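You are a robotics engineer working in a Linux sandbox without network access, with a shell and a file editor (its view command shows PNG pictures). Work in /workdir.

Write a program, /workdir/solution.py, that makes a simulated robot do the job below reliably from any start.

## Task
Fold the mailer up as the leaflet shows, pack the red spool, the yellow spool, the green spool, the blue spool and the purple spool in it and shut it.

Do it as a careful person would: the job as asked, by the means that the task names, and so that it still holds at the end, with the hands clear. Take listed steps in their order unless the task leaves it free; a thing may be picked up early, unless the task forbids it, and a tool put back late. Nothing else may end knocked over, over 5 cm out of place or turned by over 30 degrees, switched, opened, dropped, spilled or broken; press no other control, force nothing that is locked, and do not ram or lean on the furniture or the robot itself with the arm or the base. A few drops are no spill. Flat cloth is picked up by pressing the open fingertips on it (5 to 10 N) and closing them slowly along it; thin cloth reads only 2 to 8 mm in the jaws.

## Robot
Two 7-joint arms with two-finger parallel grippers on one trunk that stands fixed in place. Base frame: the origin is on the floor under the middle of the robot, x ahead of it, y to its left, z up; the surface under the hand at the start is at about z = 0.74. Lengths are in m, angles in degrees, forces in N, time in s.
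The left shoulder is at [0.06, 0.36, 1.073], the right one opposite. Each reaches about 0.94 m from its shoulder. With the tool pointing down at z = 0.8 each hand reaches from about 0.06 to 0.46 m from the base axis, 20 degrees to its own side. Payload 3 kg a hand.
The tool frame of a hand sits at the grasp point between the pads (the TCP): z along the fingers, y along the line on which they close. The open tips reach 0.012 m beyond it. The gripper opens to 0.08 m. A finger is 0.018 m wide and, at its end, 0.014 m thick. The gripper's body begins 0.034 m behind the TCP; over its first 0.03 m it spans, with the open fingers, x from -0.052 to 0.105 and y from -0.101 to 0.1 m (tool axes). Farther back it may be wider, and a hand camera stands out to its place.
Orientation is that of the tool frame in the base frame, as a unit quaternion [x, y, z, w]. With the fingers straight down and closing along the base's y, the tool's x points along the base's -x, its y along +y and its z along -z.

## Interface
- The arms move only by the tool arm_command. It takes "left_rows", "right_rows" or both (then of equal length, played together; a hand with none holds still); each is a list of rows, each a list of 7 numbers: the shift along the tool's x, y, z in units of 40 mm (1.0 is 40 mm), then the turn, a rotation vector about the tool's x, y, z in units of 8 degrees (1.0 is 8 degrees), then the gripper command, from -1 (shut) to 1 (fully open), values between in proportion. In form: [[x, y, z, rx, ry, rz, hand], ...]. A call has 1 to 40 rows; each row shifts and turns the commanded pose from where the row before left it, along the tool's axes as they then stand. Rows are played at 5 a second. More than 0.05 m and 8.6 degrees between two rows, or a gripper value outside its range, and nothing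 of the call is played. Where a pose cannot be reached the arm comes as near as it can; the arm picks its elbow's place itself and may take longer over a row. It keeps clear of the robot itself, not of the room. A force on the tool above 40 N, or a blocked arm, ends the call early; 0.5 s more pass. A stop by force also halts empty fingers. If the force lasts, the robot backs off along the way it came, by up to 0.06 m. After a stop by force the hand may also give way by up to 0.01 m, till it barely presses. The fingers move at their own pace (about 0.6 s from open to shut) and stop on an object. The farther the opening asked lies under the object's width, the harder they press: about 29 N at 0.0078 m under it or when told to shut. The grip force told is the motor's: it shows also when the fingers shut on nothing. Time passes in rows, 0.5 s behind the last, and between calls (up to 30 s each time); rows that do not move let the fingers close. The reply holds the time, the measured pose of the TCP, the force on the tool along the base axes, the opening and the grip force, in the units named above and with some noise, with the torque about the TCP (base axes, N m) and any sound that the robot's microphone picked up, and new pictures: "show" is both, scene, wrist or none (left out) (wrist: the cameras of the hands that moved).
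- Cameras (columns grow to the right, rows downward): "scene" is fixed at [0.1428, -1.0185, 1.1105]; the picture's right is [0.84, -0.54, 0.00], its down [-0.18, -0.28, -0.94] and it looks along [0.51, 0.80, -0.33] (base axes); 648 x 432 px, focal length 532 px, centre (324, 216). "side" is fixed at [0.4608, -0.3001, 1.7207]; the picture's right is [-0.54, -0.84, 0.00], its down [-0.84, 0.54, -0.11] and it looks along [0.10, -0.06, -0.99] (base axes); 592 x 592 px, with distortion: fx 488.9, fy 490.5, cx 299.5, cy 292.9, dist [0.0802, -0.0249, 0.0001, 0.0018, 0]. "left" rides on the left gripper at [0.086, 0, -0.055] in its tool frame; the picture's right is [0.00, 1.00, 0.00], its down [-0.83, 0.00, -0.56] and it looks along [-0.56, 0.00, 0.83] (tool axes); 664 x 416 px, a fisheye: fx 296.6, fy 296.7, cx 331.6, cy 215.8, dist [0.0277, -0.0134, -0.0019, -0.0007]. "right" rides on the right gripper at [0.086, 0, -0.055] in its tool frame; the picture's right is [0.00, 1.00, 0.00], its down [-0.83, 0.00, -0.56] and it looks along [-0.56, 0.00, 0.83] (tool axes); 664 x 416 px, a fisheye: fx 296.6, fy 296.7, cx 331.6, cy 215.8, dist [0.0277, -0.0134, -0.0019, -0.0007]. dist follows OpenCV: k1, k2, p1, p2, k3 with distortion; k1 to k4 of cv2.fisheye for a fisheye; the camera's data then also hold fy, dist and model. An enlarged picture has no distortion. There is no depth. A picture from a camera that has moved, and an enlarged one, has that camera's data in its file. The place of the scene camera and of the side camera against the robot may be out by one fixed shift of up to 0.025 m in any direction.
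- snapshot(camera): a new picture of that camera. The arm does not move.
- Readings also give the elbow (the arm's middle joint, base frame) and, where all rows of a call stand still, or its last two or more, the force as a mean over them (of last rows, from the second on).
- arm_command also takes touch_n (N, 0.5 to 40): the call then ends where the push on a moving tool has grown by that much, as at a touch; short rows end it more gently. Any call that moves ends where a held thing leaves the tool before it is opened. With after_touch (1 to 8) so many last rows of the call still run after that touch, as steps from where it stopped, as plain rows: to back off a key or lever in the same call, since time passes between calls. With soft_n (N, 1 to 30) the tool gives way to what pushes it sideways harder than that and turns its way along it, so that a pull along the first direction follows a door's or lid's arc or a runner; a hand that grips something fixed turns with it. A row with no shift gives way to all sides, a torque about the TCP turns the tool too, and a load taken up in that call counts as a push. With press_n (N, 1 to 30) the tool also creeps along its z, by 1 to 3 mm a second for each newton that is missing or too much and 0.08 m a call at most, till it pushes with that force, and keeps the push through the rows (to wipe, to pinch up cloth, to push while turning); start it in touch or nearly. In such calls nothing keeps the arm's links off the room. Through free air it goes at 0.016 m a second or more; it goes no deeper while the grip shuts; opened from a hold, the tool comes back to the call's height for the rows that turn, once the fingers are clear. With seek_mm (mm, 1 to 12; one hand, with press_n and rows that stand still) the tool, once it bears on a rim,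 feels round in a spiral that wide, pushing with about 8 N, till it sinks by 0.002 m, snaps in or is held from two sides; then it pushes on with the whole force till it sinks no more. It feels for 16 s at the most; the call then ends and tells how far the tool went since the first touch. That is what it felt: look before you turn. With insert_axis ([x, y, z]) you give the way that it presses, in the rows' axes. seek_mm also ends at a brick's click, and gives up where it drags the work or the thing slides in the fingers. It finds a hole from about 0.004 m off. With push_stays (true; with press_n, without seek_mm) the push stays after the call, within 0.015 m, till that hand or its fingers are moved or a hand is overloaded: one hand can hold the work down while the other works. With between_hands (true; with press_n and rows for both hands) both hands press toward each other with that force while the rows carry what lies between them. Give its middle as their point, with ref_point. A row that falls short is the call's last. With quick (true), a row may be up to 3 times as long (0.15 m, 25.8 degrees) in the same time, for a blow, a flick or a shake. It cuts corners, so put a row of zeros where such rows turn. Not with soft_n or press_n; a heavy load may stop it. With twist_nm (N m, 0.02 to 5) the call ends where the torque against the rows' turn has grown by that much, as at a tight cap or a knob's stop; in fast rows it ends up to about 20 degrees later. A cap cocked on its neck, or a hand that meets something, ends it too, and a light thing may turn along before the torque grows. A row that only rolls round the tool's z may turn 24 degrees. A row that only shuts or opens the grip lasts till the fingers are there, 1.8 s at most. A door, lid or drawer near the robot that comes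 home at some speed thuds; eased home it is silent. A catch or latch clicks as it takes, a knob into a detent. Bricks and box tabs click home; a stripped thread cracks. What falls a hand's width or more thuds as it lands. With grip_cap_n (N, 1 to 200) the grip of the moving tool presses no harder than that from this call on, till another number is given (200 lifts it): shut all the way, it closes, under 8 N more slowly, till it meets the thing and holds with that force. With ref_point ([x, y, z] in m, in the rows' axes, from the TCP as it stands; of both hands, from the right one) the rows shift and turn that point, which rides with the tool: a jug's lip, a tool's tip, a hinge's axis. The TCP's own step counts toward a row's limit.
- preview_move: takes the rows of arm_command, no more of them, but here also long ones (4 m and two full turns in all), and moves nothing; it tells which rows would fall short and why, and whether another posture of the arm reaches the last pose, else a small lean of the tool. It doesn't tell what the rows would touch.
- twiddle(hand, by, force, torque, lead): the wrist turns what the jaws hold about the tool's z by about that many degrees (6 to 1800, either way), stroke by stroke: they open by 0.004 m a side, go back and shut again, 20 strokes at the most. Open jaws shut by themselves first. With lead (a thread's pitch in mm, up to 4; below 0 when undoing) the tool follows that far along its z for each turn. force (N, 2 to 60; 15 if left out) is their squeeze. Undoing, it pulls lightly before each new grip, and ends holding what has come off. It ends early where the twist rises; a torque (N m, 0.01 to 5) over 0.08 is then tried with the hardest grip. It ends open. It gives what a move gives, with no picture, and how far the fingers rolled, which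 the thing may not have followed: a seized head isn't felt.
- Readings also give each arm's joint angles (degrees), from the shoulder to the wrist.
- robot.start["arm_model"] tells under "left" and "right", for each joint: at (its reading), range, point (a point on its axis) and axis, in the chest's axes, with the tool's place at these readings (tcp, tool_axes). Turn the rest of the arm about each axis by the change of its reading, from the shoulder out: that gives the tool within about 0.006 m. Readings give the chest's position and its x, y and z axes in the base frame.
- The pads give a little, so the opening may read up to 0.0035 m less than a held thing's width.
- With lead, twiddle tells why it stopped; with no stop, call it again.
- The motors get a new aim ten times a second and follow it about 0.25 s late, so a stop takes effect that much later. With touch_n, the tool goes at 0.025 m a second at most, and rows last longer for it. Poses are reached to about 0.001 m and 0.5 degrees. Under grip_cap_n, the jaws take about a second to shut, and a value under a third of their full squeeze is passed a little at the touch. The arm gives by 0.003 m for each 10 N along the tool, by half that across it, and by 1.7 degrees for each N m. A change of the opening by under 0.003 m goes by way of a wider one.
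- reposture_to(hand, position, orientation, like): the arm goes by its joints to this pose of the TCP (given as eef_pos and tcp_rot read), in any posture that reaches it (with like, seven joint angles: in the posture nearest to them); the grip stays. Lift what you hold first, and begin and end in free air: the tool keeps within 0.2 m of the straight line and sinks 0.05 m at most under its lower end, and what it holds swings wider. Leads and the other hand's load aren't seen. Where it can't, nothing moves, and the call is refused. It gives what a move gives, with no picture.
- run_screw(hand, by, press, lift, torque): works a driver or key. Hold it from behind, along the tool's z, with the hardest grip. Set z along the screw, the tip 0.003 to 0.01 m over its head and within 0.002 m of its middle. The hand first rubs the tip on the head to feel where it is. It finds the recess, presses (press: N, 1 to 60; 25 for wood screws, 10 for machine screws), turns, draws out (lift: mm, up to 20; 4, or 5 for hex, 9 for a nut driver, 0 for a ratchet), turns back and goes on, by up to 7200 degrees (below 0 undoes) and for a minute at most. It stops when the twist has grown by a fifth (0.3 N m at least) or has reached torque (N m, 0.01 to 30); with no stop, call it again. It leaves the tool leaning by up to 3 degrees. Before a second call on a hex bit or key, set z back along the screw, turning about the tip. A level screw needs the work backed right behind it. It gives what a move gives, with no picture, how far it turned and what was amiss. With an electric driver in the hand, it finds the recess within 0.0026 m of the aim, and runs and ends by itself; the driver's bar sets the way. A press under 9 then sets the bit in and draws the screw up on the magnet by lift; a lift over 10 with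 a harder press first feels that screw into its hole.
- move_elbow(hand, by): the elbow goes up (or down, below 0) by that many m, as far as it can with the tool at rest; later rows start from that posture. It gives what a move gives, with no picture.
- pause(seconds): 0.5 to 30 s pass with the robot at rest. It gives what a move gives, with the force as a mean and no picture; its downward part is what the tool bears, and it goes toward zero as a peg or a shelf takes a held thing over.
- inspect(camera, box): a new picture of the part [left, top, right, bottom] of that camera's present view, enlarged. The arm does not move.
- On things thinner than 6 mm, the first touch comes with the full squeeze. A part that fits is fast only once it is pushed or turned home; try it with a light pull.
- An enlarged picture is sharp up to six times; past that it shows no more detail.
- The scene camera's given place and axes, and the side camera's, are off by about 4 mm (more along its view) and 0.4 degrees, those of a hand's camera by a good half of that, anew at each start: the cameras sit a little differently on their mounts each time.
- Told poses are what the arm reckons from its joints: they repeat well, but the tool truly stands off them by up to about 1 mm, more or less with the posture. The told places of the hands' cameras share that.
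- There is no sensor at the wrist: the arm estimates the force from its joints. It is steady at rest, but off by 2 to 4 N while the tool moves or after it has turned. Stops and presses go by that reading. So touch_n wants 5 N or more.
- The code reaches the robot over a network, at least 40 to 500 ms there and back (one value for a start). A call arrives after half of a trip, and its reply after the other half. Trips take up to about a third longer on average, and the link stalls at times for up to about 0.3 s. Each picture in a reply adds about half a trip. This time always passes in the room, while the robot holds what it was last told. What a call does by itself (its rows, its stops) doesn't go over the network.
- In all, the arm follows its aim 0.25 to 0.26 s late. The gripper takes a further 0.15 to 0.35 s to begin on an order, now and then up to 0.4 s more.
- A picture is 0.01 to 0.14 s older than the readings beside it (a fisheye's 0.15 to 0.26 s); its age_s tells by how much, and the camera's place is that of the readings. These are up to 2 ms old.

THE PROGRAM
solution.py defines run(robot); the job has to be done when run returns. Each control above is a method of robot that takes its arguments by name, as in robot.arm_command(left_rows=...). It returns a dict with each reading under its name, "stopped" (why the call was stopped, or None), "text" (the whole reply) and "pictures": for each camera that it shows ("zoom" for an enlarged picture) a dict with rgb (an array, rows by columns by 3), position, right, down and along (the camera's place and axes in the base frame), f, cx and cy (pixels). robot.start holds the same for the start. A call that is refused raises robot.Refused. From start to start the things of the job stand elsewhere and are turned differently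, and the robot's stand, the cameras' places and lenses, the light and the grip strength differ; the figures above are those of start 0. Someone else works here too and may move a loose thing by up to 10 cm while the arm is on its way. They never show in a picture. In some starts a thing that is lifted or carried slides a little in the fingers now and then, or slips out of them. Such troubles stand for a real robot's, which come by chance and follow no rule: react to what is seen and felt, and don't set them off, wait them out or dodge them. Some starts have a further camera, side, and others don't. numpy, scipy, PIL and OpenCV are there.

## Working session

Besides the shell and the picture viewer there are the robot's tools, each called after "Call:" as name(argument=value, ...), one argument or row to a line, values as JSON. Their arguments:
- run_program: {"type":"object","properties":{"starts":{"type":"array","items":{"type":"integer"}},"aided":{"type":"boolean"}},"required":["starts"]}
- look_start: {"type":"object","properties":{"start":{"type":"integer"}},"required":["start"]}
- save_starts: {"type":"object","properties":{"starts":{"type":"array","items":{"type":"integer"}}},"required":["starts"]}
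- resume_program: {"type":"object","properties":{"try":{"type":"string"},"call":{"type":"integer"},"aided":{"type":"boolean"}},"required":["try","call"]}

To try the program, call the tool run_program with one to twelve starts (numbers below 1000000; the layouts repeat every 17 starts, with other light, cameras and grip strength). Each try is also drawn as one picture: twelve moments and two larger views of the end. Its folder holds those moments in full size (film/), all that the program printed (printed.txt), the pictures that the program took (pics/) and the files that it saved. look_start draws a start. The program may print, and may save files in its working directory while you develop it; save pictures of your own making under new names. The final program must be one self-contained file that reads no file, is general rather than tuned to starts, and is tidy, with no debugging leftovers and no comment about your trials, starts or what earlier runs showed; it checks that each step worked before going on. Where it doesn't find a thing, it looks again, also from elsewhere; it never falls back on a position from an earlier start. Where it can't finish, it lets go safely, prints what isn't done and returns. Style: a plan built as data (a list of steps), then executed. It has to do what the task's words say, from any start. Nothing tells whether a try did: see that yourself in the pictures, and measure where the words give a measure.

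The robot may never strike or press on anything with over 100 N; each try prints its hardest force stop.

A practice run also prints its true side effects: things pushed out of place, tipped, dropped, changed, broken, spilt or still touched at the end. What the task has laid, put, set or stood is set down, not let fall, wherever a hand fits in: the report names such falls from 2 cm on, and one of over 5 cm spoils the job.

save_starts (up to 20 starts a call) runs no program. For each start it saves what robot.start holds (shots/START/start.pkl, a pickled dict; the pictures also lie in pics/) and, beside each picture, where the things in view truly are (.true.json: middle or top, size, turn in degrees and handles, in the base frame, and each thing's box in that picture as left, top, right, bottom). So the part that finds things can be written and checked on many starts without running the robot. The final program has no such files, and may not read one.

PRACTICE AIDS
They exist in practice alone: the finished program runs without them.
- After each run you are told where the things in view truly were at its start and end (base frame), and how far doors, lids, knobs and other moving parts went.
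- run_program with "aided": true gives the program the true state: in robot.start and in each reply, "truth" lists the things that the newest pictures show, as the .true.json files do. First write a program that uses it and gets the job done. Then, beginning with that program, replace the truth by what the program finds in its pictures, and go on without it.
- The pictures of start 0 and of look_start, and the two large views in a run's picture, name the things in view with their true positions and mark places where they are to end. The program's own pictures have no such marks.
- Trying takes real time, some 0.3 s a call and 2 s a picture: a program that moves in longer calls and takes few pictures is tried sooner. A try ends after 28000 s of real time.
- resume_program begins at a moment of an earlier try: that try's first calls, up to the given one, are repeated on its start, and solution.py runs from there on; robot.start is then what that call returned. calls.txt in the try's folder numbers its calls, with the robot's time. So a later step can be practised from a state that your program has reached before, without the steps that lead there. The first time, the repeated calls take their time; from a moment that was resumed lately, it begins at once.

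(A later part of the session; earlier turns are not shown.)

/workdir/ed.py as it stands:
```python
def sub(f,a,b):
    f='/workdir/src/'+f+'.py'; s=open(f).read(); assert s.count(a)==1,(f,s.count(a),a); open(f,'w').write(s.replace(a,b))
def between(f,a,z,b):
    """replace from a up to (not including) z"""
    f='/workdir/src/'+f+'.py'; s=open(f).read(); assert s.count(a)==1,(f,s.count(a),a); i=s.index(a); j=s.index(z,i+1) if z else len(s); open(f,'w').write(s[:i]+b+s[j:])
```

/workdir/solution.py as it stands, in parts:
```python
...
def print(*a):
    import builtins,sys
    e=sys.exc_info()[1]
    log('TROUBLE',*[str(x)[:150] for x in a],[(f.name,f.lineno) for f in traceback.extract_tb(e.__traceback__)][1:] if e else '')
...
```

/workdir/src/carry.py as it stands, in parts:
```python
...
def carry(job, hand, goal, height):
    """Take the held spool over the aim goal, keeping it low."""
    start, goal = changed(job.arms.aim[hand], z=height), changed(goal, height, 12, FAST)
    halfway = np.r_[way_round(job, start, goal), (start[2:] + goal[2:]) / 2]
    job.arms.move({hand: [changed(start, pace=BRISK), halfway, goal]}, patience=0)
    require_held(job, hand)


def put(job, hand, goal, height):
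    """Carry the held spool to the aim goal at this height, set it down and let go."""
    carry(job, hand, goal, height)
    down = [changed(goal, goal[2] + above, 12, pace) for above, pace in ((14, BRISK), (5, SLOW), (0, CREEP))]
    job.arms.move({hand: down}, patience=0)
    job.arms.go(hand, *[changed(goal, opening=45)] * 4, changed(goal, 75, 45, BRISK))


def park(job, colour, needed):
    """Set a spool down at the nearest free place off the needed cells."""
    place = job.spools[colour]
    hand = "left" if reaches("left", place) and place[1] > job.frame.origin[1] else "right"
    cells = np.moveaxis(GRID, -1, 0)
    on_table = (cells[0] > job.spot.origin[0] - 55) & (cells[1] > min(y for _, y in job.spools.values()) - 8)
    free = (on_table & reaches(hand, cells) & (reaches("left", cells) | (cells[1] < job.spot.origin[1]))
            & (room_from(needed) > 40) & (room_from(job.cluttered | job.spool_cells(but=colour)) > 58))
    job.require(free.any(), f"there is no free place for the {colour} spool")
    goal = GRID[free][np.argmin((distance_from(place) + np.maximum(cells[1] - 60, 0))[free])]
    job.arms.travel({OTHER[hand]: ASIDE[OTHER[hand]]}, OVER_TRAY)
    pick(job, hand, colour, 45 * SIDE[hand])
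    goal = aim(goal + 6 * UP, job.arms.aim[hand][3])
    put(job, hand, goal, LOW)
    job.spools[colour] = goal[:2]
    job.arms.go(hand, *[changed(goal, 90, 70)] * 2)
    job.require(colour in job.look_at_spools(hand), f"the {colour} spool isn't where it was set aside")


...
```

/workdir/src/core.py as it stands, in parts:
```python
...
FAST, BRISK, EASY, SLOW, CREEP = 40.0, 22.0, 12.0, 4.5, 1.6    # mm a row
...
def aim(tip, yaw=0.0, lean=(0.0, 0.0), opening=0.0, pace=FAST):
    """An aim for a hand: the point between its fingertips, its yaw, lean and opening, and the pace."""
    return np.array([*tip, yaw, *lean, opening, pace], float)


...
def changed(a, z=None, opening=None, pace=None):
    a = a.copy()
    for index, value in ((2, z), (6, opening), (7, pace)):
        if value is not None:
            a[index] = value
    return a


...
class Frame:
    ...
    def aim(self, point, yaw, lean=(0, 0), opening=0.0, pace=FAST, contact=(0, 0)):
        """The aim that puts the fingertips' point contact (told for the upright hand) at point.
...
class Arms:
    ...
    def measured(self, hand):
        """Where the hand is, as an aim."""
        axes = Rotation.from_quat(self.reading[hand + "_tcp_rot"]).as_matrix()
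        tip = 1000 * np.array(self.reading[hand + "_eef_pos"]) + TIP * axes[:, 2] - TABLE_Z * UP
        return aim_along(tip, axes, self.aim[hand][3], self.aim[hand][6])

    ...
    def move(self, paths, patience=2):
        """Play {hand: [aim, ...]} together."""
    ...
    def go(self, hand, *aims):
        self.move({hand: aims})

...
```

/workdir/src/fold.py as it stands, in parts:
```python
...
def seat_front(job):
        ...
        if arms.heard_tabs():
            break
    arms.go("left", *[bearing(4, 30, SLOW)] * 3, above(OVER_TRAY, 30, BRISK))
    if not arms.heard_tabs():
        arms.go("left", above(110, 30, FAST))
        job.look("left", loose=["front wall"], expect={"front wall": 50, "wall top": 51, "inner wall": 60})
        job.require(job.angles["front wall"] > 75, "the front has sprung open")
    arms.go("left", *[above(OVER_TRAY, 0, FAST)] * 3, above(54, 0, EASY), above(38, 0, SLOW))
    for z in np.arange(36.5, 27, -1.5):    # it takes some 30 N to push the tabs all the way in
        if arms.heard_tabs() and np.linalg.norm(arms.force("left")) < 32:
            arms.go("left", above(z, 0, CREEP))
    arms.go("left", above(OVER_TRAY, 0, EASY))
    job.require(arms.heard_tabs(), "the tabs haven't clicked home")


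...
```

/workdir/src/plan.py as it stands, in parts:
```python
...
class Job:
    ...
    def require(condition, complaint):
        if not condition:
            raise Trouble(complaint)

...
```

Call:
run_program(
  starts=[345,348,349,351,353,355,360,371],
  aided=true,
)

```text
start 345: the program ran to its end; ended at 595 s after 273 calls; force stops 0; side effects: none; picture: runs/082_start345/film.png
truly, at the start (base frame, m): mailer middle [0.584, -0.377, 0.741], turned -55.0 degrees; red spool middle [0.468, -0.554, 0.751], turned -71.0 degrees; mailer inside top [0.586, -0.376, 0.743], turned -55.0 degrees; yellow spool middle [0.396, -0.531, 0.751], turned -176.0 degrees; green spool middle [0.587, -0.588, 0.751], turned 91.0 degrees; blue spool middle [0.612, -0.154, 0.751], turned -72.0 degrees; purple spool middle [0.476, -0.188, 0.751], turned -4.0 degrees; mailer inner wall middle [0.469, -0.458, 0.741], turned to 0.0 degrees (shut 90.0, open 0.0); mailer wall top middle [0.49, -0.443, 0.741], turned to -0.0 degrees (shut 90.0, open 0.0); mailer front wall middle [0.511, -0.428, 0.741], turned to -0.0 degrees (shut 90.0, open 0.0); mailer right front ear middle [0.575, -0.523, 0.741], turned to -0.0 degrees (shut 90.0, open 0.0); mailer left back ear middle [0.591, -0.233, 0.741], turned to 0.0 degrees (shut 90.0, open 0.0); mailer left side middle [0.519, -0.284, 0.741], turned to 0.0 degrees (shut 90.0, open 0.0); mailer left front ear middle [0.444, -0.337, 0.741], turned to -0.0 degrees (shut 90.0, open 0.0); mailer left lid wing middle [0.669, -0.191, 0.741], turned to 0.0 degrees (shut 90.0, open 0.0); folded blue t-shirt middle [0.736, 0.066, 0.77], turned -89.0 degrees
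truly, at the end (base frame, m): mailer middle [0.477, -0.183, 0.741], turned -89.0 degrees; red spool middle [0.468, -0.131, 0.754], turned -84.0 degrees; mailer inside top [0.479, -0.183, 0.743], turned -89.0 degrees; yellow spool middle [0.471, -0.181, 0.754], turned -174.0 degrees; green spool middle [0.473, -0.232, 0.754], turned 91.0 degrees; blue spool middle [0.517, -0.213, 0.754], turned -40.0 degrees; purple spool middle [0.516, -0.151, 0.754], turned 87.0 degrees; folded blue t-shirt middle [0.736, 0.066, 0.77], turned -89.0 degrees; folded yellow t-shirt middle [0.741, 0.072, 0.75], turned -91.0 degrees; mailer right side middle [0.479, -0.275, 0.764], turned to 89.5 degrees (shut 90.0, open 0.0); mailer right lid wing middle [0.483, -0.267, 0.768], turned to 102.6 degrees (shut 90.0, open 0.0); mailer left side middle [0.476, -0.092, 0.764], turned to 89.5 degrees (shut 90.0, open 0.0); mailer right back ear middle [0.542, -0.249, 0.764], turned to 89.4 degrees (shut 90.0, open 0.0); mailer left lid wing middle [0.481, -0.1, 0.768], turned to 102.6 degrees (shut 90.0, open 0.0); leaflet middle [0.941, -0.387, 0.873], turned -96.0 degrees; mailer left back ear middle [0.54, -0.116, 0.764], turned to 89.4 degrees (shut 90.0, open 0.0)
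truly, parts that move: mailer inner wall turns from 90 (shut) to 0 (open) degrees: 0 at the start, -0.2 to 109.7 on the way, 90.7 at the end; mailer wall top turns from 90 (shut) to 0 (open) degrees: -0 at the start, -0 to 89.9 on the way, 88.4 at the end; mailer front wall turns from 90 (shut) to 0 (open) degrees: -0 at the start, -0 to 90.7 on the way, 89.3 at the end; mailer right front ear turns from 90 (shut) to 0 (open) degrees: -0 at the start, -9.1 to 131 on the way, 89.6 at the end; mailer left back ear turns from 90 (shut) to 0 (open) degrees: 0 at the start, -13.5 to 159 on the way, 89.4 at the end; mailer left side turns from 90 (shut) to 0 (open) degrees: 0 at the start, -0.1 to 140.9 on the way, 89.5 at the end; mailer left front ear turns from 90 (shut) to 0 (open) degrees: -0 at the start, -13.5 to 137.9 on the way, 89.6 at the end; mailer left lid wing turns from 90 (shut) to 0 (open) degrees: 0 at the start, 0 to 172 on the way, 102.6 at the end

start 348: the program ran to its end; ended at 595 s after 265 calls; force stops 1, the hardest at 40 N; side effects: none; picture: runs/082_start348/film.png
truly, at the start (base frame, m): mailer middle [0.534, -0.403, 0.742], turned -85.0 degrees; red spool middle [0.391, -0.581, 0.751], turned -5.0 degrees; mailer inside top [0.536, -0.403, 0.743], turned -85.0 degrees; yellow spool middle [0.681, -0.585, 0.751], turned 85.0 degrees; green spool middle [0.595, -0.618, 0.751], turned 160.0 degrees; blue spool middle [0.577, -0.198, 0.751], turned 33.0 degrees; purple spool middle [0.498, -0.095, 0.751], turned 25.0 degrees; mailer inner wall middle [0.394, -0.416, 0.742], turned to 0.0 degrees (shut 90.0, open 0.0); mailer right front ear middle [0.453, -0.525, 0.742], turned to -0.0 degrees (shut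 90.0, open 0.0); mailer wall top middle [0.419, -0.414, 0.742], turned to 0.0 degrees (shut 90.0, open 0.0); mailer front wall middle [0.445, -0.412, 0.742], turned to -0.1 degrees (shut 90.0, open 0.0); folded blue t-shirt middle [0.736, 0.066, 0.77], turned -89.0 degrees; mailer right side middle [0.544, -0.517, 0.742], turned to -0.0 degrees (shut 90.0, open 0.0); folded yellow t-shirt middle [0.741, 0.072, 0.75], turned -91.0 degrees; mailer left front ear middle [0.432, -0.298, 0.742], turned to -0.0 degrees (shut 90.0, open 0.0); mailer left side middle [0.524, -0.29, 0.742], turned to -0.0 degrees (shut 90.0, open 0.0)
truly, at the end (base frame, m): mailer middle [0.477, -0.182, 0.741], turned -94.0 degrees; red spool middle [0.471, -0.128, 0.754], turned -9.0 degrees; mailer inside top [0.479, -0.182, 0.743], turned -94.0 degrees; yellow spool middle [0.468, -0.182, 0.754], turned 77.0 degrees; green spool middle [0.463, -0.231, 0.754], turned 156.0 degrees; blue spool middle [0.511, -0.216, 0.754], turned 90.0 degrees; purple spool middle [0.515, -0.153, 0.754], turned 111.0 degrees; folded blue t-shirt middle [0.736, 0.066, 0.77], turned -89.0 degrees; folded yellow t-shirt middle [0.741, 0.072, 0.75], turned -91.0 degrees; leaflet middle [0.907, -0.395, 0.873], turned -84.0 degrees; mailer right side middle [0.47, -0.274, 0.764], turned to 89.3 degrees (shut 90.0, open 0.0); mailer right lid wing middle [0.475, -0.266, 0.769], turned to 102.6 degrees (shut 90.0, open 0.0); mailer left side middle [0.484, -0.091, 0.764], turned to 89.3 degrees (shut 90.0, open 0.0); mailer right back ear middle [0.535, -0.253, 0.764], turned to 89.3 degrees (shut 90.0, open 0.0); mailer left lid wing middle [0.488, -0.099, 0.769], turned to 102.6 degrees (shut 90.0, open 0.0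)
truly, parts that move: mailer inner wall turns from 90 (shut) to 0 (open) degrees: 0 at the start, -0.2 to 108.4 on the way, 90.6 at the end; mailer right front ear turns from 90 (shut) to 0 (open) degrees: -0 at the start, -7.8 to 132.2 on the way, 89.6 at the end; mailer wall top turns from 90 (shut) to 0 (open) degrees: 0 at the start, 0 to 89.8 on the way, 88.5 at the end; mailer front wall turns from 90 (shut) to 0 (open) degrees: -0.1 at the start, -0.1 to 90.7 on the way, 89.3 at the end; mailer right side turns from 90 (shut) to 0 (open) degrees: -0 at the start, -0.2 to 138.2 on the way, 89.3 at the end; mailer left front ear turns from 90 (shut) to 0 (open) degrees: -0 at the start, -10.5 to 116.3 on the way, 89.6 at the end; mailer left side turns from 90 (shut) to 0 (open) degrees: -0 at the start, -0.2 to 139.4 on the way, 89.3 at the end; mailer right back ear turns from 90 (shut) to 0 (open) degrees: 0 at the start, -7.7 to 158.7 on the way, 89.3 at the end

start 349: the program ran to its end; ended at 515 s after 266 calls; force stops 1, the hardest at 40 N; side effects: none; picture: runs/082_start349/film.png
truly, at the start (base frame, m): mailer middle [0.538, -0.371, 0.741], turned -69.0 degrees; red spool middle [0.544, -0.568, 0.751], turned -3.0 degrees; mailer inside top [0.539, -0.371, 0.743], turned -69.0 degrees; yellow spool middle [0.657, -0.544, 0.751], turned -110.0 degrees; green spool middle [0.42, -0.554, 0.751], turned 93.0 degrees; blue spool middle [0.515, -0.116, 0.751], turned 23.0 degrees; purple spool middle [0.619, -0.074, 0.751], turned -94.0 degrees; mailer inner wall middle [0.406, -0.421, 0.741], turned to 0.0 degrees (shut 90.0, open 0.0); mailer wall top middle [0.43, -0.412, 0.741], turned to -0.0 degrees (shut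 90.0, open 0.0); mailer front wall middle [0.454, -0.403, 0.741], turned to -0.0 degrees (shut 90.0, open 0.0); mailer right front ear middle [0.492, -0.51, 0.741], turned to -0.0 degrees (shut 90.0, open 0.0); mailer left front ear middle [0.412, -0.297, 0.741], turned to -0.0 degrees (shut 90.0, open 0.0); mailer right side middle [0.578, -0.478, 0.741], turned to 0.0 degrees (shut 90.0, open 0.0); mailer left back ear middle [0.581, -0.233, 0.741], turned to 0.0 degrees (shut 90.0, open 0.0); mailer left side middle [0.497, -0.264, 0.741], turned to 0.0 degrees (shut 90.0, open 0.0); mailer left lid wing middle [0.666, -0.212, 0.741], turned to 0.0 degrees (shut 90.0, open 0.0)
truly, at the end (base frame, m): mailer middle [0.481, -0.181, 0.741], turned -93.0 degrees; red spool middle [0.476, -0.127, 0.754], turned -6.0 degrees; mailer inside top [0.483, -0.181, 0.743], turned -93.0 degrees; yellow spool middle [0.475, -0.179, 0.754], turned -113.0 degrees; green spool middle [0.47, -0.228, 0.754], turned 91.0 degrees; blue spool middle [0.516, -0.214, 0.754], turned 80.0 degrees; purple spool middle [0.519, -0.15, 0.754], turned -7.0 degrees; folded blue t-shirt middle [0.786, 0.116, 0.77], turned -89.0 degrees; folded yellow t-shirt middle [0.791, 0.122, 0.75], turned -91.0 degrees; dobby lag middle [0.285, -0.77, 0.747], turned -180.0 degrees; mailer right side middle [0.477, -0.273, 0.764], turned to 89.3 degrees (shut 90.0, open 0.0); mailer right lid wing middle [0.482, -0.264, 0.769], turned to 102.6 degrees (shut 90.0, open 0.0); mailer left side middle [0.486, -0.089, 0.764], turned to 89.3 degrees (shut 90.0, open 0.0); mailer right back ear middle [0.542, -0.25, 0.764], turned to 89.3 degrees (shut 90.0, open 0.0); mailer left lid wing middle [0.49, -0.098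, 0.769], turned to 102.6 degrees (shut 90.0, open 0.0); dobby lag middle [0.285, -0.83, 0.747], turned -180.0 degrees
truly, parts that move: mailer inner wall turns from 90 (shut) to 0 (open) degrees: 0 at the start, 0 to 108.9 on the way, 90.7 at the end; mailer wall top turns from 90 (shut) to 0 (open) degrees: -0 at the start, -0 to 90 on the way, 88.4 at the end; mailer front wall turns from 90 (shut) to 0 (open) degrees: -0 at the start, -0.1 to 91.1 on the way, 89.3 at the end; mailer right front ear turns from 90 (shut) to 0 (open) degrees: -0 at the start, -9.7 to 134.7 on the way, 89.6 at the end; mailer left front ear turns from 90 (shut) to 0 (open) degrees: -0 at the start, -10.3 to 119.5 on the way, 89.6 at the end; mailer right side turns from 90 (shut) to 0 (open) degrees: 0 at the start, -0.1 to 139.1 on the way, 89.3 at the end; mailer left back ear turns from 90 (shut) to 0 (open) degrees: 0 at the start, -10.3 to 158.5 on the way, 89.3 at the end; mailer left side turns from 90 (shut) to 0 (open) degrees: 0 at the start, -0.2 to 139.4 on the way, 89.3 at the end

start 351: the program ran to its end; ended at 684 s after 285 calls; force stops 0; side effects: none; picture: runs/082_start351/film.png
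truly, at the start (base frame, m): mailer middle [0.593, -0.32, 0.742], turned -68.0 degrees; red spool middle [0.451, -0.486, 0.751], turned 153.0 degrees; mailer inside top [0.595, -0.319, 0.743], turned -68.0 degrees; yellow spool middle [0.518, -0.505, 0.751], turned 12.0 degrees; green spool middle [0.643, -0.509, 0.751], turned -2.0 degrees; blue spool middle [0.473, -0.162, 0.751], turned -63.0 degrees; purple spool middle [0.595, -0.114, 0.751], turned 56.0 degrees; mailer inner wall middle [0.462, -0.371, 0.742], turned to 0.0 degrees (shut 90.0, open 0.0); mailer wall top middle [0.486, -0.362, 0.742], turned to 0.0 degrees (shut 90.0, open 0.0); mailer front wall middle [0.51, -0.352, 0.742], turned to -0.1 degrees (shut 90.0, open 0.0); mailer right front ear middle [0.55, -0.459, 0.742], turned to -0.0 degrees (shut 90.0, open 0.0); mailer left front ear middle [0.466, -0.247, 0.742], turned to -0.0 degrees (shut 90.0, open 0.0); mailer right side middle [0.635, -0.426, 0.742], turned to -0.0 degrees (shut 90.0, open 0.0); mailer left back ear middle [0.634, -0.181, 0.742], turned to 0.0 degrees (shut 90.0, open 0.0); mailer left side middle [0.551, -0.213, 0.742], turned to -0.0 degrees (shut 90.0, open 0.0); dobby lag middle [0.335, -0.72, 0.747], turned -180.0 degrees
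truly, at the end (base frame, m): mailer middle [0.477, -0.185, 0.741], turned -92.0 degrees; red spool middle [0.471, -0.133, 0.754], turned 150.0 degrees; mailer inside top [0.478, -0.185, 0.743], turned -92.0 degrees; yellow spool middle [0.471, -0.182, 0.754], turned 9.0 degrees; green spool middle [0.466, -0.233, 0.754], turned -5.0 degrees; blue spool middle [0.514, -0.217, 0.754], turned 26.0 degrees; purple spool middle [0.515, -0.154, 0.754], turned 144.0 degrees; dobby lag middle [0.335, -0.72, 0.747], turned -180.0 degrees; dobby lag middle [0.335, -0.78, 0.747], turned -180.0 degrees; dobby lag middle [0.335, -0.84, 0.747], turned -180.0 degrees; folded blue t-shirt middle [0.836, 0.166, 0.77], turned -89.0 degrees; mailer right side middle [0.473, -0.276, 0.764], turned to 89.4 degrees (shut 90.0, open 0.0); folded yellow t-shirt middle [0.841, 0.172, 0.75], turned -91.0 degrees; mailer right lid wing middle [0.478, -0.268, 0.769], turned to 102.6 degrees (shut 90.0, open 0.0); mailer right back ear middle [0.537, -0.254, 0.764], turned to 89.4 degrees (shut 90.0, open 0.0); mailer left side middle [0.48, -0.093, 0.764], turned to 89.4 degrees (shut 90.0, open 0.0)
truly, parts that move: mailer inner wall turns from 90 (shut) to 0 (open) degrees: 0 at the start, 0 to 108.6 on the way, 91.5 at the end; mailer wall top turns from 90 (shut) to 0 (open) degrees: 0 at the start, 0 to 89.6 on the way, 87.6 at the end; mailer front wall turns from 90 (shut) to 0 (open) degrees: -0.1 at the start, -0.1 to 91.3 on the way, 89.3 at the end; mailer right front ear turns from 90 (shut) to 0 (open) degrees: -0 at the start, -8.7 to 137.2 on the way, 89.6 at the end; mailer left front ear turns from 90 (shut) to 0 (open) degrees: -0 at the start, -9.1 to 136.1 on the way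, 89.6 at the end; mailer right side turns from 90 (shut) to 0 (open) degrees: -0 at the start, -0.2 to 138.6 on the way, 89.4 at the end; mailer left back ear turns from 90 (shut) to 0 (open) degrees: 0 at the start, -9.1 to 159.7 on the way, 89.4 at the end; mailer left side turns from 90 (shut) to 0 (open) degrees: -0 at the start, -0.2 to 138.8 on the way, 89.4 at the end

start 353: the program ran to its end; ended at 549 s after 274 calls; force stops 0; side effects: none; picture: runs/082_start353/film.png
truly, at the start (base frame, m): mailer middle [0.638, -0.323, 0.741], turned -71.0 degrees; red spool middle [0.615, -0.53, 0.751], turned -140.0 degrees; mailer inside top [0.64, -0.322, 0.743], turned -71.0 degrees; yellow spool middle [0.461, -0.483, 0.751], turned 27.0 degrees; green spool middle [0.737, -0.511, 0.751], turned 92.0 degrees; blue spool middle [0.524, -0.137, 0.751], turned -73.0 degrees; purple spool middle [0.69, -0.071, 0.751], turned -94.0 degrees; mailer inner wall middle [0.505, -0.369, 0.741], turned to 0.0 degrees (shut 90.0, open 0.0); mailer right front ear middle [0.589, -0.461, 0.741], turned to -0.0 degrees (shut 90.0, open 0.0); mailer wall top middle [0.529, -0.361, 0.741], turned to -0.0 degrees (shut 90.0, open 0.0); mailer front wall middle [0.554, -0.352, 0.741], turned to -0.0 degrees (shut 90.0, open 0.0); mailer left front ear middle [0.513, -0.246, 0.741], turned to -0.0 degrees (shut 90.0, open 0.0); dobby lag middle [0.335, -0.77, 0.747], turned -180.0 degrees; mailer left side middle [0.6, -0.215, 0.741], turned to 0.0 degrees (shut 90.0, open 0.0); mailer left back ear middle [0.684, -0.186, 0.741], turned to 0.0 degrees (shut 90.0, open 0.0); mailer right side middle [0.676, -0.43, 0.741], turned to 0.0 degrees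 (shut 90.0, open 0.0)
truly, at the end (base frame, m): mailer middle [0.489, -0.178, 0.741], turned -94.0 degrees; red spool middle [0.485, -0.125, 0.754], turned -145.0 degrees; mailer inside top [0.49, -0.178, 0.743], turned -94.0 degrees; yellow spool middle [0.481, -0.175, 0.754], turned 23.0 degrees; green spool middle [0.476, -0.225, 0.754], turned 88.0 degrees; blue spool middle [0.521, -0.211, 0.754], turned 11.0 degrees; purple spool middle [0.526, -0.15, 0.754], turned -10.0 degrees; dobby lag middle [0.335, -0.77, 0.747], turned -180.0 degrees; dobby lag middle [0.335, -0.83, 0.747], turned -180.0 degrees; mailer left side middle [0.495, -0.086, 0.764], turned to 89.1 degrees (shut 90.0, open 0.0); mailer right side middle [0.482, -0.27, 0.764], turned to 89.1 degrees (shut 90.0, open 0.0); folded blue t-shirt middle [0.836, 0.116, 0.77], turned -89.0 degrees; mailer left lid wing middle [0.499, -0.095, 0.77], turned to 102.6 degrees (shut 90.0, open 0.0); mailer right lid wing middle [0.487, -0.261, 0.77], turned to 102.6 degrees (shut 90.0, open 0.0); mailer right back ear middle [0.547, -0.249, 0.764], turned to 89.3 degrees (shut 90.0, open 0.0); dobby lag middle [0.335, -0.89, 0.747], turned -180.0 degrees
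truly, parts that move: mailer inner wall turns from 90 (shut) to 0 (open) degrees: 0 at the start, -1.4 to 108.5 on the way, 90.5 at the end; mailer right front ear turns from 90 (shut) to 0 (open) degrees: -0 at the start, -9.3 to 131.5 on the way, 89.6 at the end; mailer wall top turns from 90 (shut) to 0 (open) degrees: -0 at the start, -0 to 89.7 on the way, 88.6 at the end; mailer front wall turns from 90 (shut) to 0 (open) degrees: -0 at the start, -0.1 to 91.1 on the way, 89.3 at the end; mailer left front ear turns from 90 (shut) to 0 (open) degrees: -0 at the start, -10.7 to 133.6 on the way, 89.6 at the end; mailer left side turns from 90 (shut) to 0 (open) degrees: 0 at the start, -0.2 to 139.6 on the way, 89.1 at the end; mailer left back ear turns from 90 (shut) to 0 (open) degrees: 0 at the start, -10.7 to 159.7 on the way, 89.3 at the end; mailer right side turns from 90 (shut) to 0 (open) degrees: 0 at the start, -0.1 to 138.9 on the way, 89.1 at the end

start 355: the program ran to its end; ended at 567 s after 277 calls; force stops 0; side effects: none; picture: runs/082_start355/film.png
truly, at the start (base frame, m): mailer middle [0.524, -0.366, 0.741], turned -94.0 degrees; red spool middle [0.421, -0.538, 0.751], turned 90.0 degrees; mailer inside top [0.525, -0.366, 0.743], turned -94.0 degrees; yellow spool middle [0.639, -0.544, 0.751], turned -153.0 degrees; green spool middle [0.516, -0.542, 0.751], turned 96.0 degrees; blue spool middle [0.607, -0.081, 0.751], turned 100.0 degrees; purple spool middle [0.536, -0.123, 0.751], turned -163.0 degrees; mailer right front ear middle [0.424, -0.473, 0.741], turned to -0.0 degrees (shut 90.0, open 0.0); mailer left front ear middle [0.44, -0.246, 0.741], turned to -0.0 degrees (shut 90.0,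 open 0.0); mailer inner wall middle [0.384, -0.356, 0.741], turned to 0.0 degrees (shut 90.0, open 0.0); mailer left side middle [0.532, -0.252, 0.741], turned to 0.0 degrees (shut 90.0, open 0.0); mailer wall top middle [0.409, -0.358, 0.741], turned to -0.0 degrees (shut 90.0, open 0.0); mailer front wall middle [0.435, -0.36, 0.741], turned to -0.0 degrees (shut 90.0, open 0.0); mailer left back ear middle [0.62, -0.258, 0.741], turned to 0.0 degrees (shut 90.0, open 0.0); mailer right side middle [0.516, -0.48, 0.741], turned to 0.0 degrees (shut 90.0, open 0.0); mailer left lid wing middle [0.706, -0.274, 0.741], turned to 0.0 degrees (shut 90.0, open 0.0)
truly, at the end (base frame, m): mailer middle [0.479, -0.178, 0.741], turned -91.0 degrees; red spool middle [0.472, -0.126, 0.754], turned 89.0 degrees; mailer inside top [0.481, -0.178, 0.743], turned -91.0 degrees; yellow spool middle [0.47, -0.176, 0.754], turned -125.0 degrees; green spool middle [0.472, -0.224, 0.754], turned 99.0 degrees; blue spool middle [0.517, -0.209, 0.754], turned 170.0 degrees; purple spool middle [0.515, -0.147, 0.754], turned -75.0 degrees; folded blue t-shirt middle [0.786, 0.116, 0.77], turned -89.0 degrees; folded yellow t-shirt middle [0.791, 0.122, 0.75], turned -91.0 degrees; dobby lag middle [0.285, -0.77, 0.747], turned -180.0 degrees; mailer left side middle [0.48, -0.086, 0.764], turned to 89.4 degrees (shut 90.0, open 0.0); mailer right side middle [0.478, -0.27, 0.764], turned to 89.4 degrees (shut 90.0, open 0.0); mailer left lid wing middle [0.485, -0.095, 0.769], turned to 102.7 degrees (shut 90.0, open 0.0); mailer right lid wing middle [0.483, -0.262, 0.769], turned to 102.7 degrees (shut 90.0, open 0.0); mailer right back ear middle [0.542, -0.245, 0.764], turned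 to 89.4 degrees (shut 90.0, open 0.0); dobby lag middle [0.285, -0.83, 0.747], turned -180.0 degrees
truly, parts that move: mailer right front ear turns from 90 (shut) to 0 (open) degrees: -0 at the start, -9.5 to 118.7 on the way, 89.6 at the end; mailer left front ear turns from 90 (shut) to 0 (open) degrees: -0 at the start, -9.5 to 132.8 on the way, 89.6 at the end; mailer inner wall turns from 90 (shut) to 0 (open) degrees: 0 at the start, -1.4 to 108.4 on the way, 90.8 at the end; mailer left side turns from 90 (shut) to 0 (open) degrees: 0 at the start, -0.2 to 139 on the way, 89.4 at the end; mailer wall top turns from 90 (shut) to 0 (open) degrees: -0 at the start, -0 to 89.7 on the way, 88.3 at the end; mailer front wall turns from 90 (shut) to 0 (open) degrees: -0 at the start, -0.1 to 90.8 on the way, 89.3 at the end; mailer left back ear turns from 90 (shut) to 0 (open) degrees: 0 at the start, -9.4 to 159 on the way, 89.4 at the end; mailer right side turns from 90 (shut) to 0 (open) degrees: 0 at the start, -0.1 to 139 on the way, 89.4 at the end

start 360: the program ran to its end; ended at 585 s after 281 calls; force stops 0; side effects: none; picture: runs/082_start360/film.png
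truly, at the start (base frame, m): mailer middle [0.465, -0.346, 0.741], turned -106.0 degrees; red spool middle [0.54, -0.533, 0.751], turned -98.0 degrees; mailer inside top [0.467, -0.347, 0.743], turned -106.0 degrees; yellow spool middle [0.313, -0.585, 0.751], turned -159.0 degrees; green spool middle [0.464, -0.546, 0.751], turned -172.0 degrees; blue spool middle [0.618, -0.138, 0.751], turned 69.0 degrees; purple spool middle [0.477, -0.129, 0.751], turned -146.0 degrees; mailer left front ear middle [0.409, -0.211, 0.741], turned to -0.0 degrees (shut 90.0, open 0.0); mailer right side middle [0.433, -0.456, 0.741], turned to 0.0 degrees (shut 90.0, open 0.0); mailer left side middle [0.497, -0.236, 0.741], turned to 0.0 degrees (shut 90.0, open 0.0); mailer right front ear middle [0.345, -0.43, 0.741], turned to -0.0 degrees (shut 90.0, open 0.0); mailer right back ear middle [0.519, -0.48, 0.741], turned to 0.0 degrees (shut 90.0, open 0.0); mailer front wall middle [0.379, -0.321, 0.741], turned to -0.0 degrees (shut 90.0, open 0.0); mailer left back ear middle [0.582, -0.261, 0.741], turned to 0.0 degrees (shut 90.0, open 0.0); mailer wall top middle [0.354, -0.314, 0.741], turned to -0.0 degrees (shut 90.0, open 0.0); mailer back wall middle [0.551, -0.371, 0.741], turned to -0.0 degrees (shut 90.0, open 0.0)
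truly, at the end (base frame, m): mailer middle [0.416, -0.151, 0.741], turned -86.0 degrees; red spool middle [0.406, -0.099, 0.754], turned -124.0 degrees; mailer inside top [0.418, -0.151, 0.743], turned -86.0 degrees; yellow spool middle [0.407, -0.15, 0.754], turned -155.0 degrees; blue spool middle [0.455, -0.179, 0.754], turned 133.0 degrees; purple spool middle [0.449, -0.119, 0.754], turned -52.0 degrees; folded blue t-shirt middle [0.686, 0.116, 0.77], turned -89.0 degrees; folded yellow t-shirt middle [0.691, 0.121, 0.75], turned -91.0 degrees; mailer left side middle [0.41, -0.06, 0.764], turned to 89.1 degrees (shut 90.0, open 0.0); mailer left lid wing middle [0.415, -0.068, 0.77], turned to 102.7 degrees (shut 90.0, open 0.0); mailer left back ear middle [0.475, -0.081, 0.764], turned to 89.3 degrees (shut 90.0, open 0.0)
truly, parts that move: mailer left front ear turns from 90 (shut) to 0 (open) degrees: -0 at the start, -7.9 to 134.8 on the way, 89.6 at the end; mailer right side turns from 90 (shut) to 0 (open) degrees: 0 at the start, -0.2 to 138.9 on the way, 89.1 at the end; mailer left side turns from 90 (shut) to 0 (open) degrees: 0 at the start, -0.2 to 138.2 on the way, 89.1 at the end; mailer right front ear turns from 90 (shut) to 0 (open) degrees: -0 at the start, -9.2 to 130.7 on the way, 89.6 at the end; mailer right back ear turns from 90 (shut) to 0 (open) degrees: 0 at the start, -9.2 to 158.8 on the way, 89.3 at the end; mailer front wall turns from 90 (shut) to 0 (open) degrees: -0 at the start, -0 to 91.1 on the way, 89.3 at the end; mailer left back ear turns from 90 (shut) to 0 (open) degrees: 0 at the start, -7.8 to 161.5 on the way, 89.3 at the end; mailer wall top turns from 90 (shut) to 0 (open) degrees: -0 at the start, -0 to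 90.3 on the way, 88.8 at the end

start 371: the program ran to its end; ended at 542 s after 275 calls; force stops 0; side effects: none; picture: runs/082_start371/film.png
truly, at the start (base frame, m): mailer middle [0.518, -0.468, 0.741], turned -58.0 degrees; red spool middle [0.35, -0.667, 0.751], turned 98.0 degrees; mailer inside top [0.519, -0.467, 0.743], turned -58.0 degrees; yellow spool middle [0.599, -0.631, 0.751], turned -66.0 degrees; green spool middle [0.665, -0.657, 0.751], turned -23.0 degrees; blue spool middle [0.525, -0.258, 0.751], turned 160.0 degrees; purple spool middle [0.599, -0.19, 0.751], turned 155.0 degrees; mailer wall top middle [0.42, -0.529, 0.741], turned to -0.0 degrees (shut 90.0, open 0.0); mailer inner wall middle [0.399, -0.543, 0.741], turned to 0.0 degrees (shut 90.0, open 0.0); mailer front wall middle [0.442, -0.515, 0.741], turned to -0.0 degrees (shut 90.0, open 0.0); mailer left front ear middle [0.379, -0.42, 0.741], turned to -0.0 degrees (shut 90.0, open 0.0); mailer right front ear middle [0.501, -0.613, 0.741], turned to -0.0 degrees (shut 90.0, open 0.0); mailer left side middle [0.457, -0.371, 0.741], turned to 0.0 degrees (shut 90.0, open 0.0); mailer right side middle [0.578, -0.564, 0.741], turned to 0.0 degrees (shut 90.0, open 0.0); mailer back wall middle [0.593, -0.42, 0.741], turned to -0.0 degrees (shut 90.0, open 0.0); mailer left back ear middle [0.532, -0.324, 0.741], turned to 0.0 degrees (shut 90.0, open 0.0)
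truly, at the end (base frame, m): mailer middle [0.478, -0.229, 0.741], turned -102.0 degrees; mailer inside top [0.479, -0.23, 0.743], turned -102.0 degrees; yellow spool middle [0.471, -0.225, 0.754], turned -93.0 degrees; green spool middle [0.459, -0.275, 0.754], turned -35.0 degrees; blue spool middle [0.509, -0.269, 0.754], turned -121.0 degrees; purple spool middle [0.52, -0.206, 0.754], turned 172.0 degrees; mailer right back ear middle [0.526, -0.308, 0.764], turned to 89.3 degrees (shut 90.0, open 0.0); mailer right side middle [0.458, -0.319, 0.764], turned to 89.3 degrees (shut 90.0, open 0.0); mailer right lid wing middle [0.464, -0.312, 0.769], turned to 102.6 degrees (shut 90.0, open 0.0); leaflet middle [0.909, -0.411, 0.873], turned -95.0 degrees; mailer back wall middle [0.544, -0.244, 0.764], turned to 87.3 degrees (shut 90.0, open 0.0); folded blue t-shirt middle [0.736, -0.034, 0.77], turned -89.0 degrees; mailer right front ear middle [0.402, -0.278, 0.764], turned to 89.6 degrees (shut 90.0, open 0.0); mailer lid middle [0.485, -0.231, 0.785], turned to 93.6 degrees (shut 90.0, open 0.0); folded yellow t-shirt middle [0.741, -0.028, 0.75], turned -91.0 degrees
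truly, parts that move: mailer wall top turns from 90 (shut) to 0 (open) degrees: -0 at the start, -0 to 89.9 on the way, 88.4 at the end; mailer inner wall turns from 90 (shut) to 0 (open) degrees: 0 at the start, -0.3 to 108.4 on the way, 90.7 at the end; mailer front wall turns from 90 (shut) to 0 (open) degrees: -0 at the start, -0 to 90.9 on the way, 89.3 at the end; mailer left front ear turns from 90 (shut) to 0 (open) degrees: -0 at the start, -8.5 to 131.3 on the way, 89.6 at the end; mailer right front ear turns from 90 (shut) to 0 (open) degrees: -0 at the start, -7.3 to 131.2 on the way, 89.6 at the end; mailer left side turns from 90 (shut) to 0 (open) degrees: 0 at the start, 0 to 138.5 on the way, 89.3 at the end; mailer right side turns from 90 (shut) to 0 (open) degrees: 0 at the start, -0.1 to 137.9 on the way, 89.3 at the end; mailer back wall turns from 90 (shut) to 0 (open) degrees: -0 at the start, -0.3 to 90.6 on the way, 87.3 at the end
```

```bash
cd /workdir && cp -r src old/src_082; ./tr 082; for d in runs/080_* runs/082_*; do r=$(basename $d); echo -n "$r "; ./lg $r | sed -n '/## shut/,$p' | grep -E '^ \.' | tail -7 | cut -d'|' -f1 | cut -d' ' -f5- | sed -n '1,3p' | tr '\n' ';'; ./lg $r | grep look | tail -1 | cut -c1-100; done
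```

```text
== 082_start345
== 082_start348
== 082_start349
== 082_start351
== 082_start353
== 082_start355
== 082_start360
== 082_start371
080_start306 bw87 l92 f87 rw103 t0 ;bw87 l92 f87 t0 ;bw87 l92 lw103 rw103 t0 ; look298 lr 0.88 err [-0.7 1.9 -0.5] 479,-178,-1 bw88 l92 f88 ls97 lw104 rs97 rw101
080_start313 bw87 l94 f85 rw103 t0 ;bw87 l94 f85 t0 ;bw87 l94 lw103 rw103 t0 ; look273 lr 0.84 err [4 0.4 0.6] 482,-205,-2 fw85 bw93 l91 f88 ls99 lw105 rs97 rw104
080_start341 bw87 l95 f85 rw103 t0 ;bw87 l95 f84 t0 ;bw87 l95 lw103 rw103 t0 ; look270 lr 0.86 err [3.2 -0.6 -0.2] 468,-181,-1 fw86 bw92 l92 f88 ls101 lw98 rs100 rw100
080_start344 bw87 l93 f86 rw103 t0 ;bw87 l93 f86 t0 ;bw87 l93 lw103 rw103 t0 ; look269 lr 0.86 err [2.5 1.2 -0.3] 472,-180,-2 fw86 bw92 l90 f88 ls97 lw102 rs97 rw101
080_start346 bw87 l94 f85 rw103 t0 ;bw87 l94 f85 t0 ;bw87 l94 lw103 rw103 t0 ; look277 lr 0.88 err [-0.6 0 0.3] 488,-203,-4 bw88 l95 f88 ls100 lw103 rs100 rw100
080_start350 bw87 l94 f86 rw103 t0 ;bw87 l94 f86 t0 ;bw87 l94 lw103 rw103 t0 ; look288 lr 0.88 err [0.7 0.1 0.2] 480,-183,-6 bw88 l94 f88 ls99 lw106 rs99 rw100
080_start352 bw87 l94 f86 rw103 t0 ;bw87 l94 f86 t0 ;bw87 l94 lw103 rw103 t0 ; look267 lr 0.87 err [1 -0 0.1] 475,-209,-3 bw89 l93 f88 ls98 lw102 rs98 rw98
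080_start356 bw87 l94 f85 rw103 t0 ;bw87 l94 f85 t0 ;bw87 l94 lw103 rw103 t0 ; look329 lr 0.87 err [2.9 -0.3 0.4] 479,-181,-2 fw85 bw92 l91 f88 ls99 lw104 rs99 rw102
082_start345 bw87 l94 f85 rw103 t0 ;bw87 l94 f85 t0 ;bw87 l94 lw103 rw103 t0 ; look269 lr 0.87 err [4.6 -1.6 0.3] 482,-185,1 fw85 bw92 l90 f88 ls99 lw104 rs99 rw102
082_start348 bw87 l93 f86 rw103 t0 ;bw87 l94 f86 t0 ;bw87 l94 lw103 rw103 t0 ; look261 lr 0.86 err [0.3 -0.9 -0.3] 477,-183,-4 bw89 l93 f88 ls98 lw100 rs97 rw104
082_start349 bw87 l94 f86 rw103 t0 ;bw87 l94 f86 t0 ;bw87 l94 lw103 rw103 t0 ; look262 lr 0.87 err [0.3 -0.9 0.4] 481,-182,-3 bw88 l94 f88 ls98 lw101 rs98 rw103
082_start351 bw87 l94 f86 rw103 t0 ;bw87 l94 f86 t0 ;bw87 l94 lw103 rw103 t0 ; look281 lr 0.88 err [-0.7 1.6 -0.6] 476,-183,-3 bw88 l95 f88 ls99 lw104 rs98 rw100
082_start353 bw87 l93 f87 rw103 t0 ;bw87 l93 f87 t0 ;bw87 l93 lw103 rw103 t0 ; look270 lr 0.87 err [-0.4 0.8 -0.7] 489,-177,-5 bw87 l94 f88 ls96 lw103 rs95 rw100
082_start355 bw87 l94 f86 rw103 t0 ;bw87 l94 f86 t0 ;bw87 l94 lw103 rw103 t0 ; look273 lr 0.87 err [0.5 0.1 0.1] 479,-178,-1 bw88 l94 f88 ls99 lw104 rs99 rw100
082_start360 bw87 l93 f87 rw103 t0 ;bw87 l93 f87 t0 ;bw87 l93 lw103 rw103 t0 ; look277 lr 0.88 err [-0.6 -0.5 -0.1] 415,-152,4 bw88 l92 f88 ls96 lw106 rs94 rw98
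082_start371 bw87 l94 f86 rw103 t0 ;bw87 l94 f86 t0 ;bw87 l94 lw103 rw103 t0 ; look271 lr 0.87 err [2.5 -0.5 -0.4] 480,-229,-12 fw86 bw91 l90 f88 ls97 lw102 rs97 rw102
```

View /workdir/runs/082_start360/film.png

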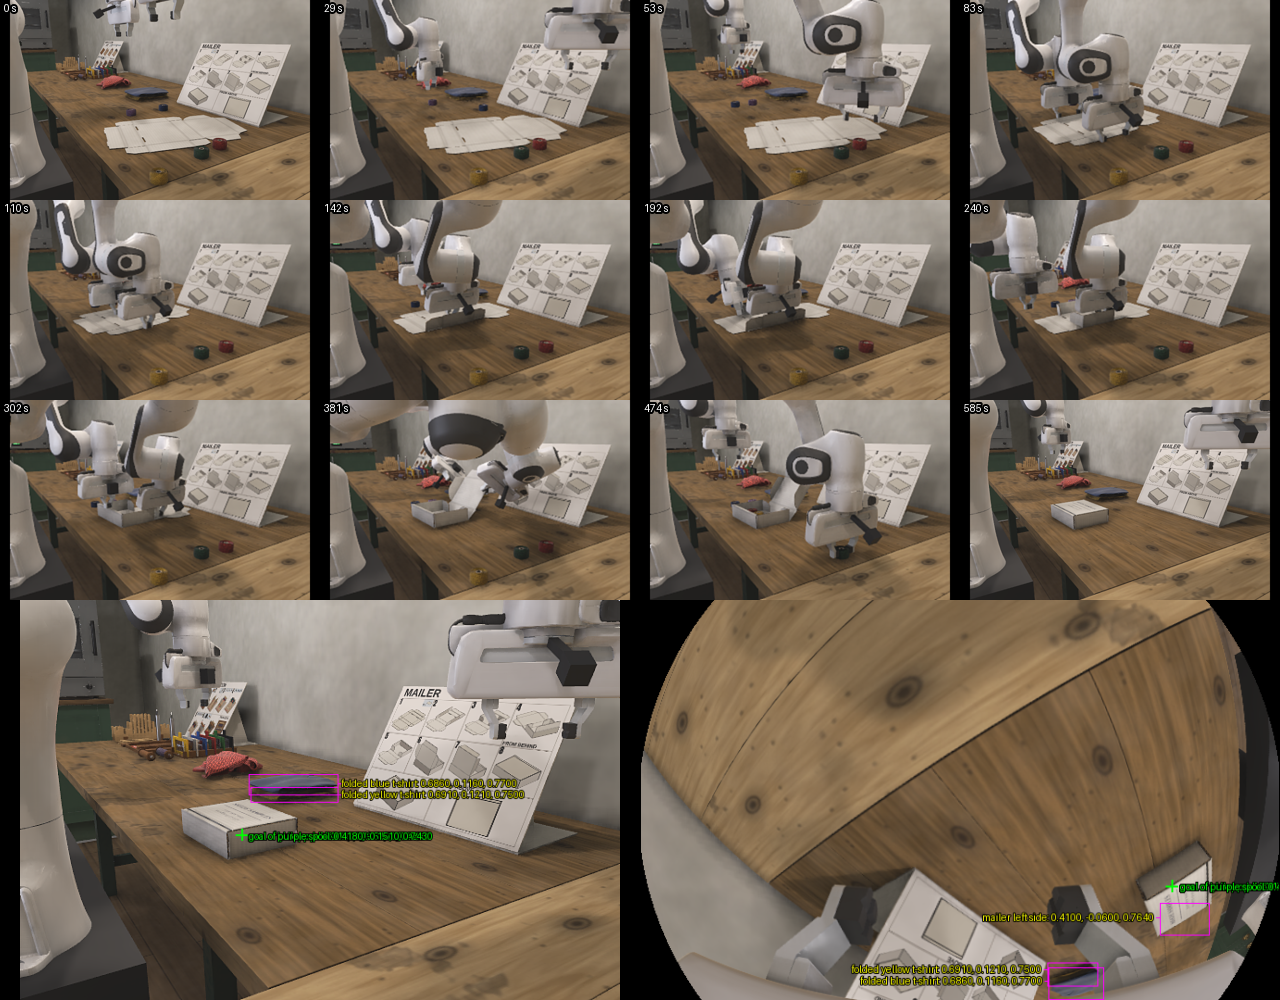

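```bash
cd /workdir && cat > tmp/e.py <<'EOF'
from ed import *
between('carry','def put(job','def park(','''def put(job, hand, goal, height):
    """Carry the held spool to the aim goal at this height, set it down and let go."""
    arms = job.arms
    carry(job, hand, goal, height)
    down = [changed(goal, goal[2] + above, 12, pace) for above, pace in ((14, BRISK), (5, SLOW), (0, CREEP))]
    with suppress(Trouble):    # a spool that has slid in the jaws lands early
        arms.move({hand: down}, patience=0)
    job.require(arms.measured(hand)[2] < goal[2] + 15, "the spool has met something")
    arms.go(hand, *[changed(arms.aim[hand], opening=45)] * 4, changed(goal, 75, 45, BRISK))


''')
sub('fold','''    for z in np.arange(36.5, 27, -1.5):    # it takes some 30 N to push the tabs all the way in
''','''    for z in np.arange(36.5, 27, -1.5):    # a firm push takes the tabs all the way in
''')
EOF
PYTHONPATH=. python3 tmp/e.py; cat > fin <<'EOF'
#!/bin/sh
cd /workdir; cat src/core.py src/model.py src/eyes.py src/fold.py src/carry.py src/plan.py > solution.py; python3 -c "exec(open('solution.py').read())"
EOF
chmod +x fin; ./fin; wc solution.py; python3 -m pyflakes solution.py 2>&1 | head; awk 'length>120{print FILENAME": "FNR" "length}' solution.py; python3 - <<'EOF'
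import ast,re
s=open('/workdir/solution.py').read(); t=ast.parse(s)
names=set()
for n in ast.walk(t):
    if isinstance(n,(ast.FunctionDef,ast.ClassDef)): names.add(n.name)
    if isinstance(n,ast.Name) and isinstance(n.ctx,ast.Store): names.add(n.id)
    if isinstance(n,ast.alias): names.add(n.asname or n.name)
print([n for n in names if len(re.findall(r'\b'+re.escape(n)+r'\b',s))<2])
EOF
grep -nE '#|"""' solution.py | grep -iE 'trial|start[s ]|run[s ]|earlier|debug|todo'; grep -nE 'open\(|truth|pickle' solution.py
```

```text
 1547  9200 73374 solution.py
python3.13: No module named pyflakes
solution.py: 193 121
solution.py: 488 122
solution.py: 625 123
solution.py: 843 122
solution.py: 1473 122
['run']
1077:    """The point by which the way from start to goal is short and keeps off the other things on the table."""
1526:    """Do a step. After a mishap let go, look again and start it anew. Tells whether it is done."""
```

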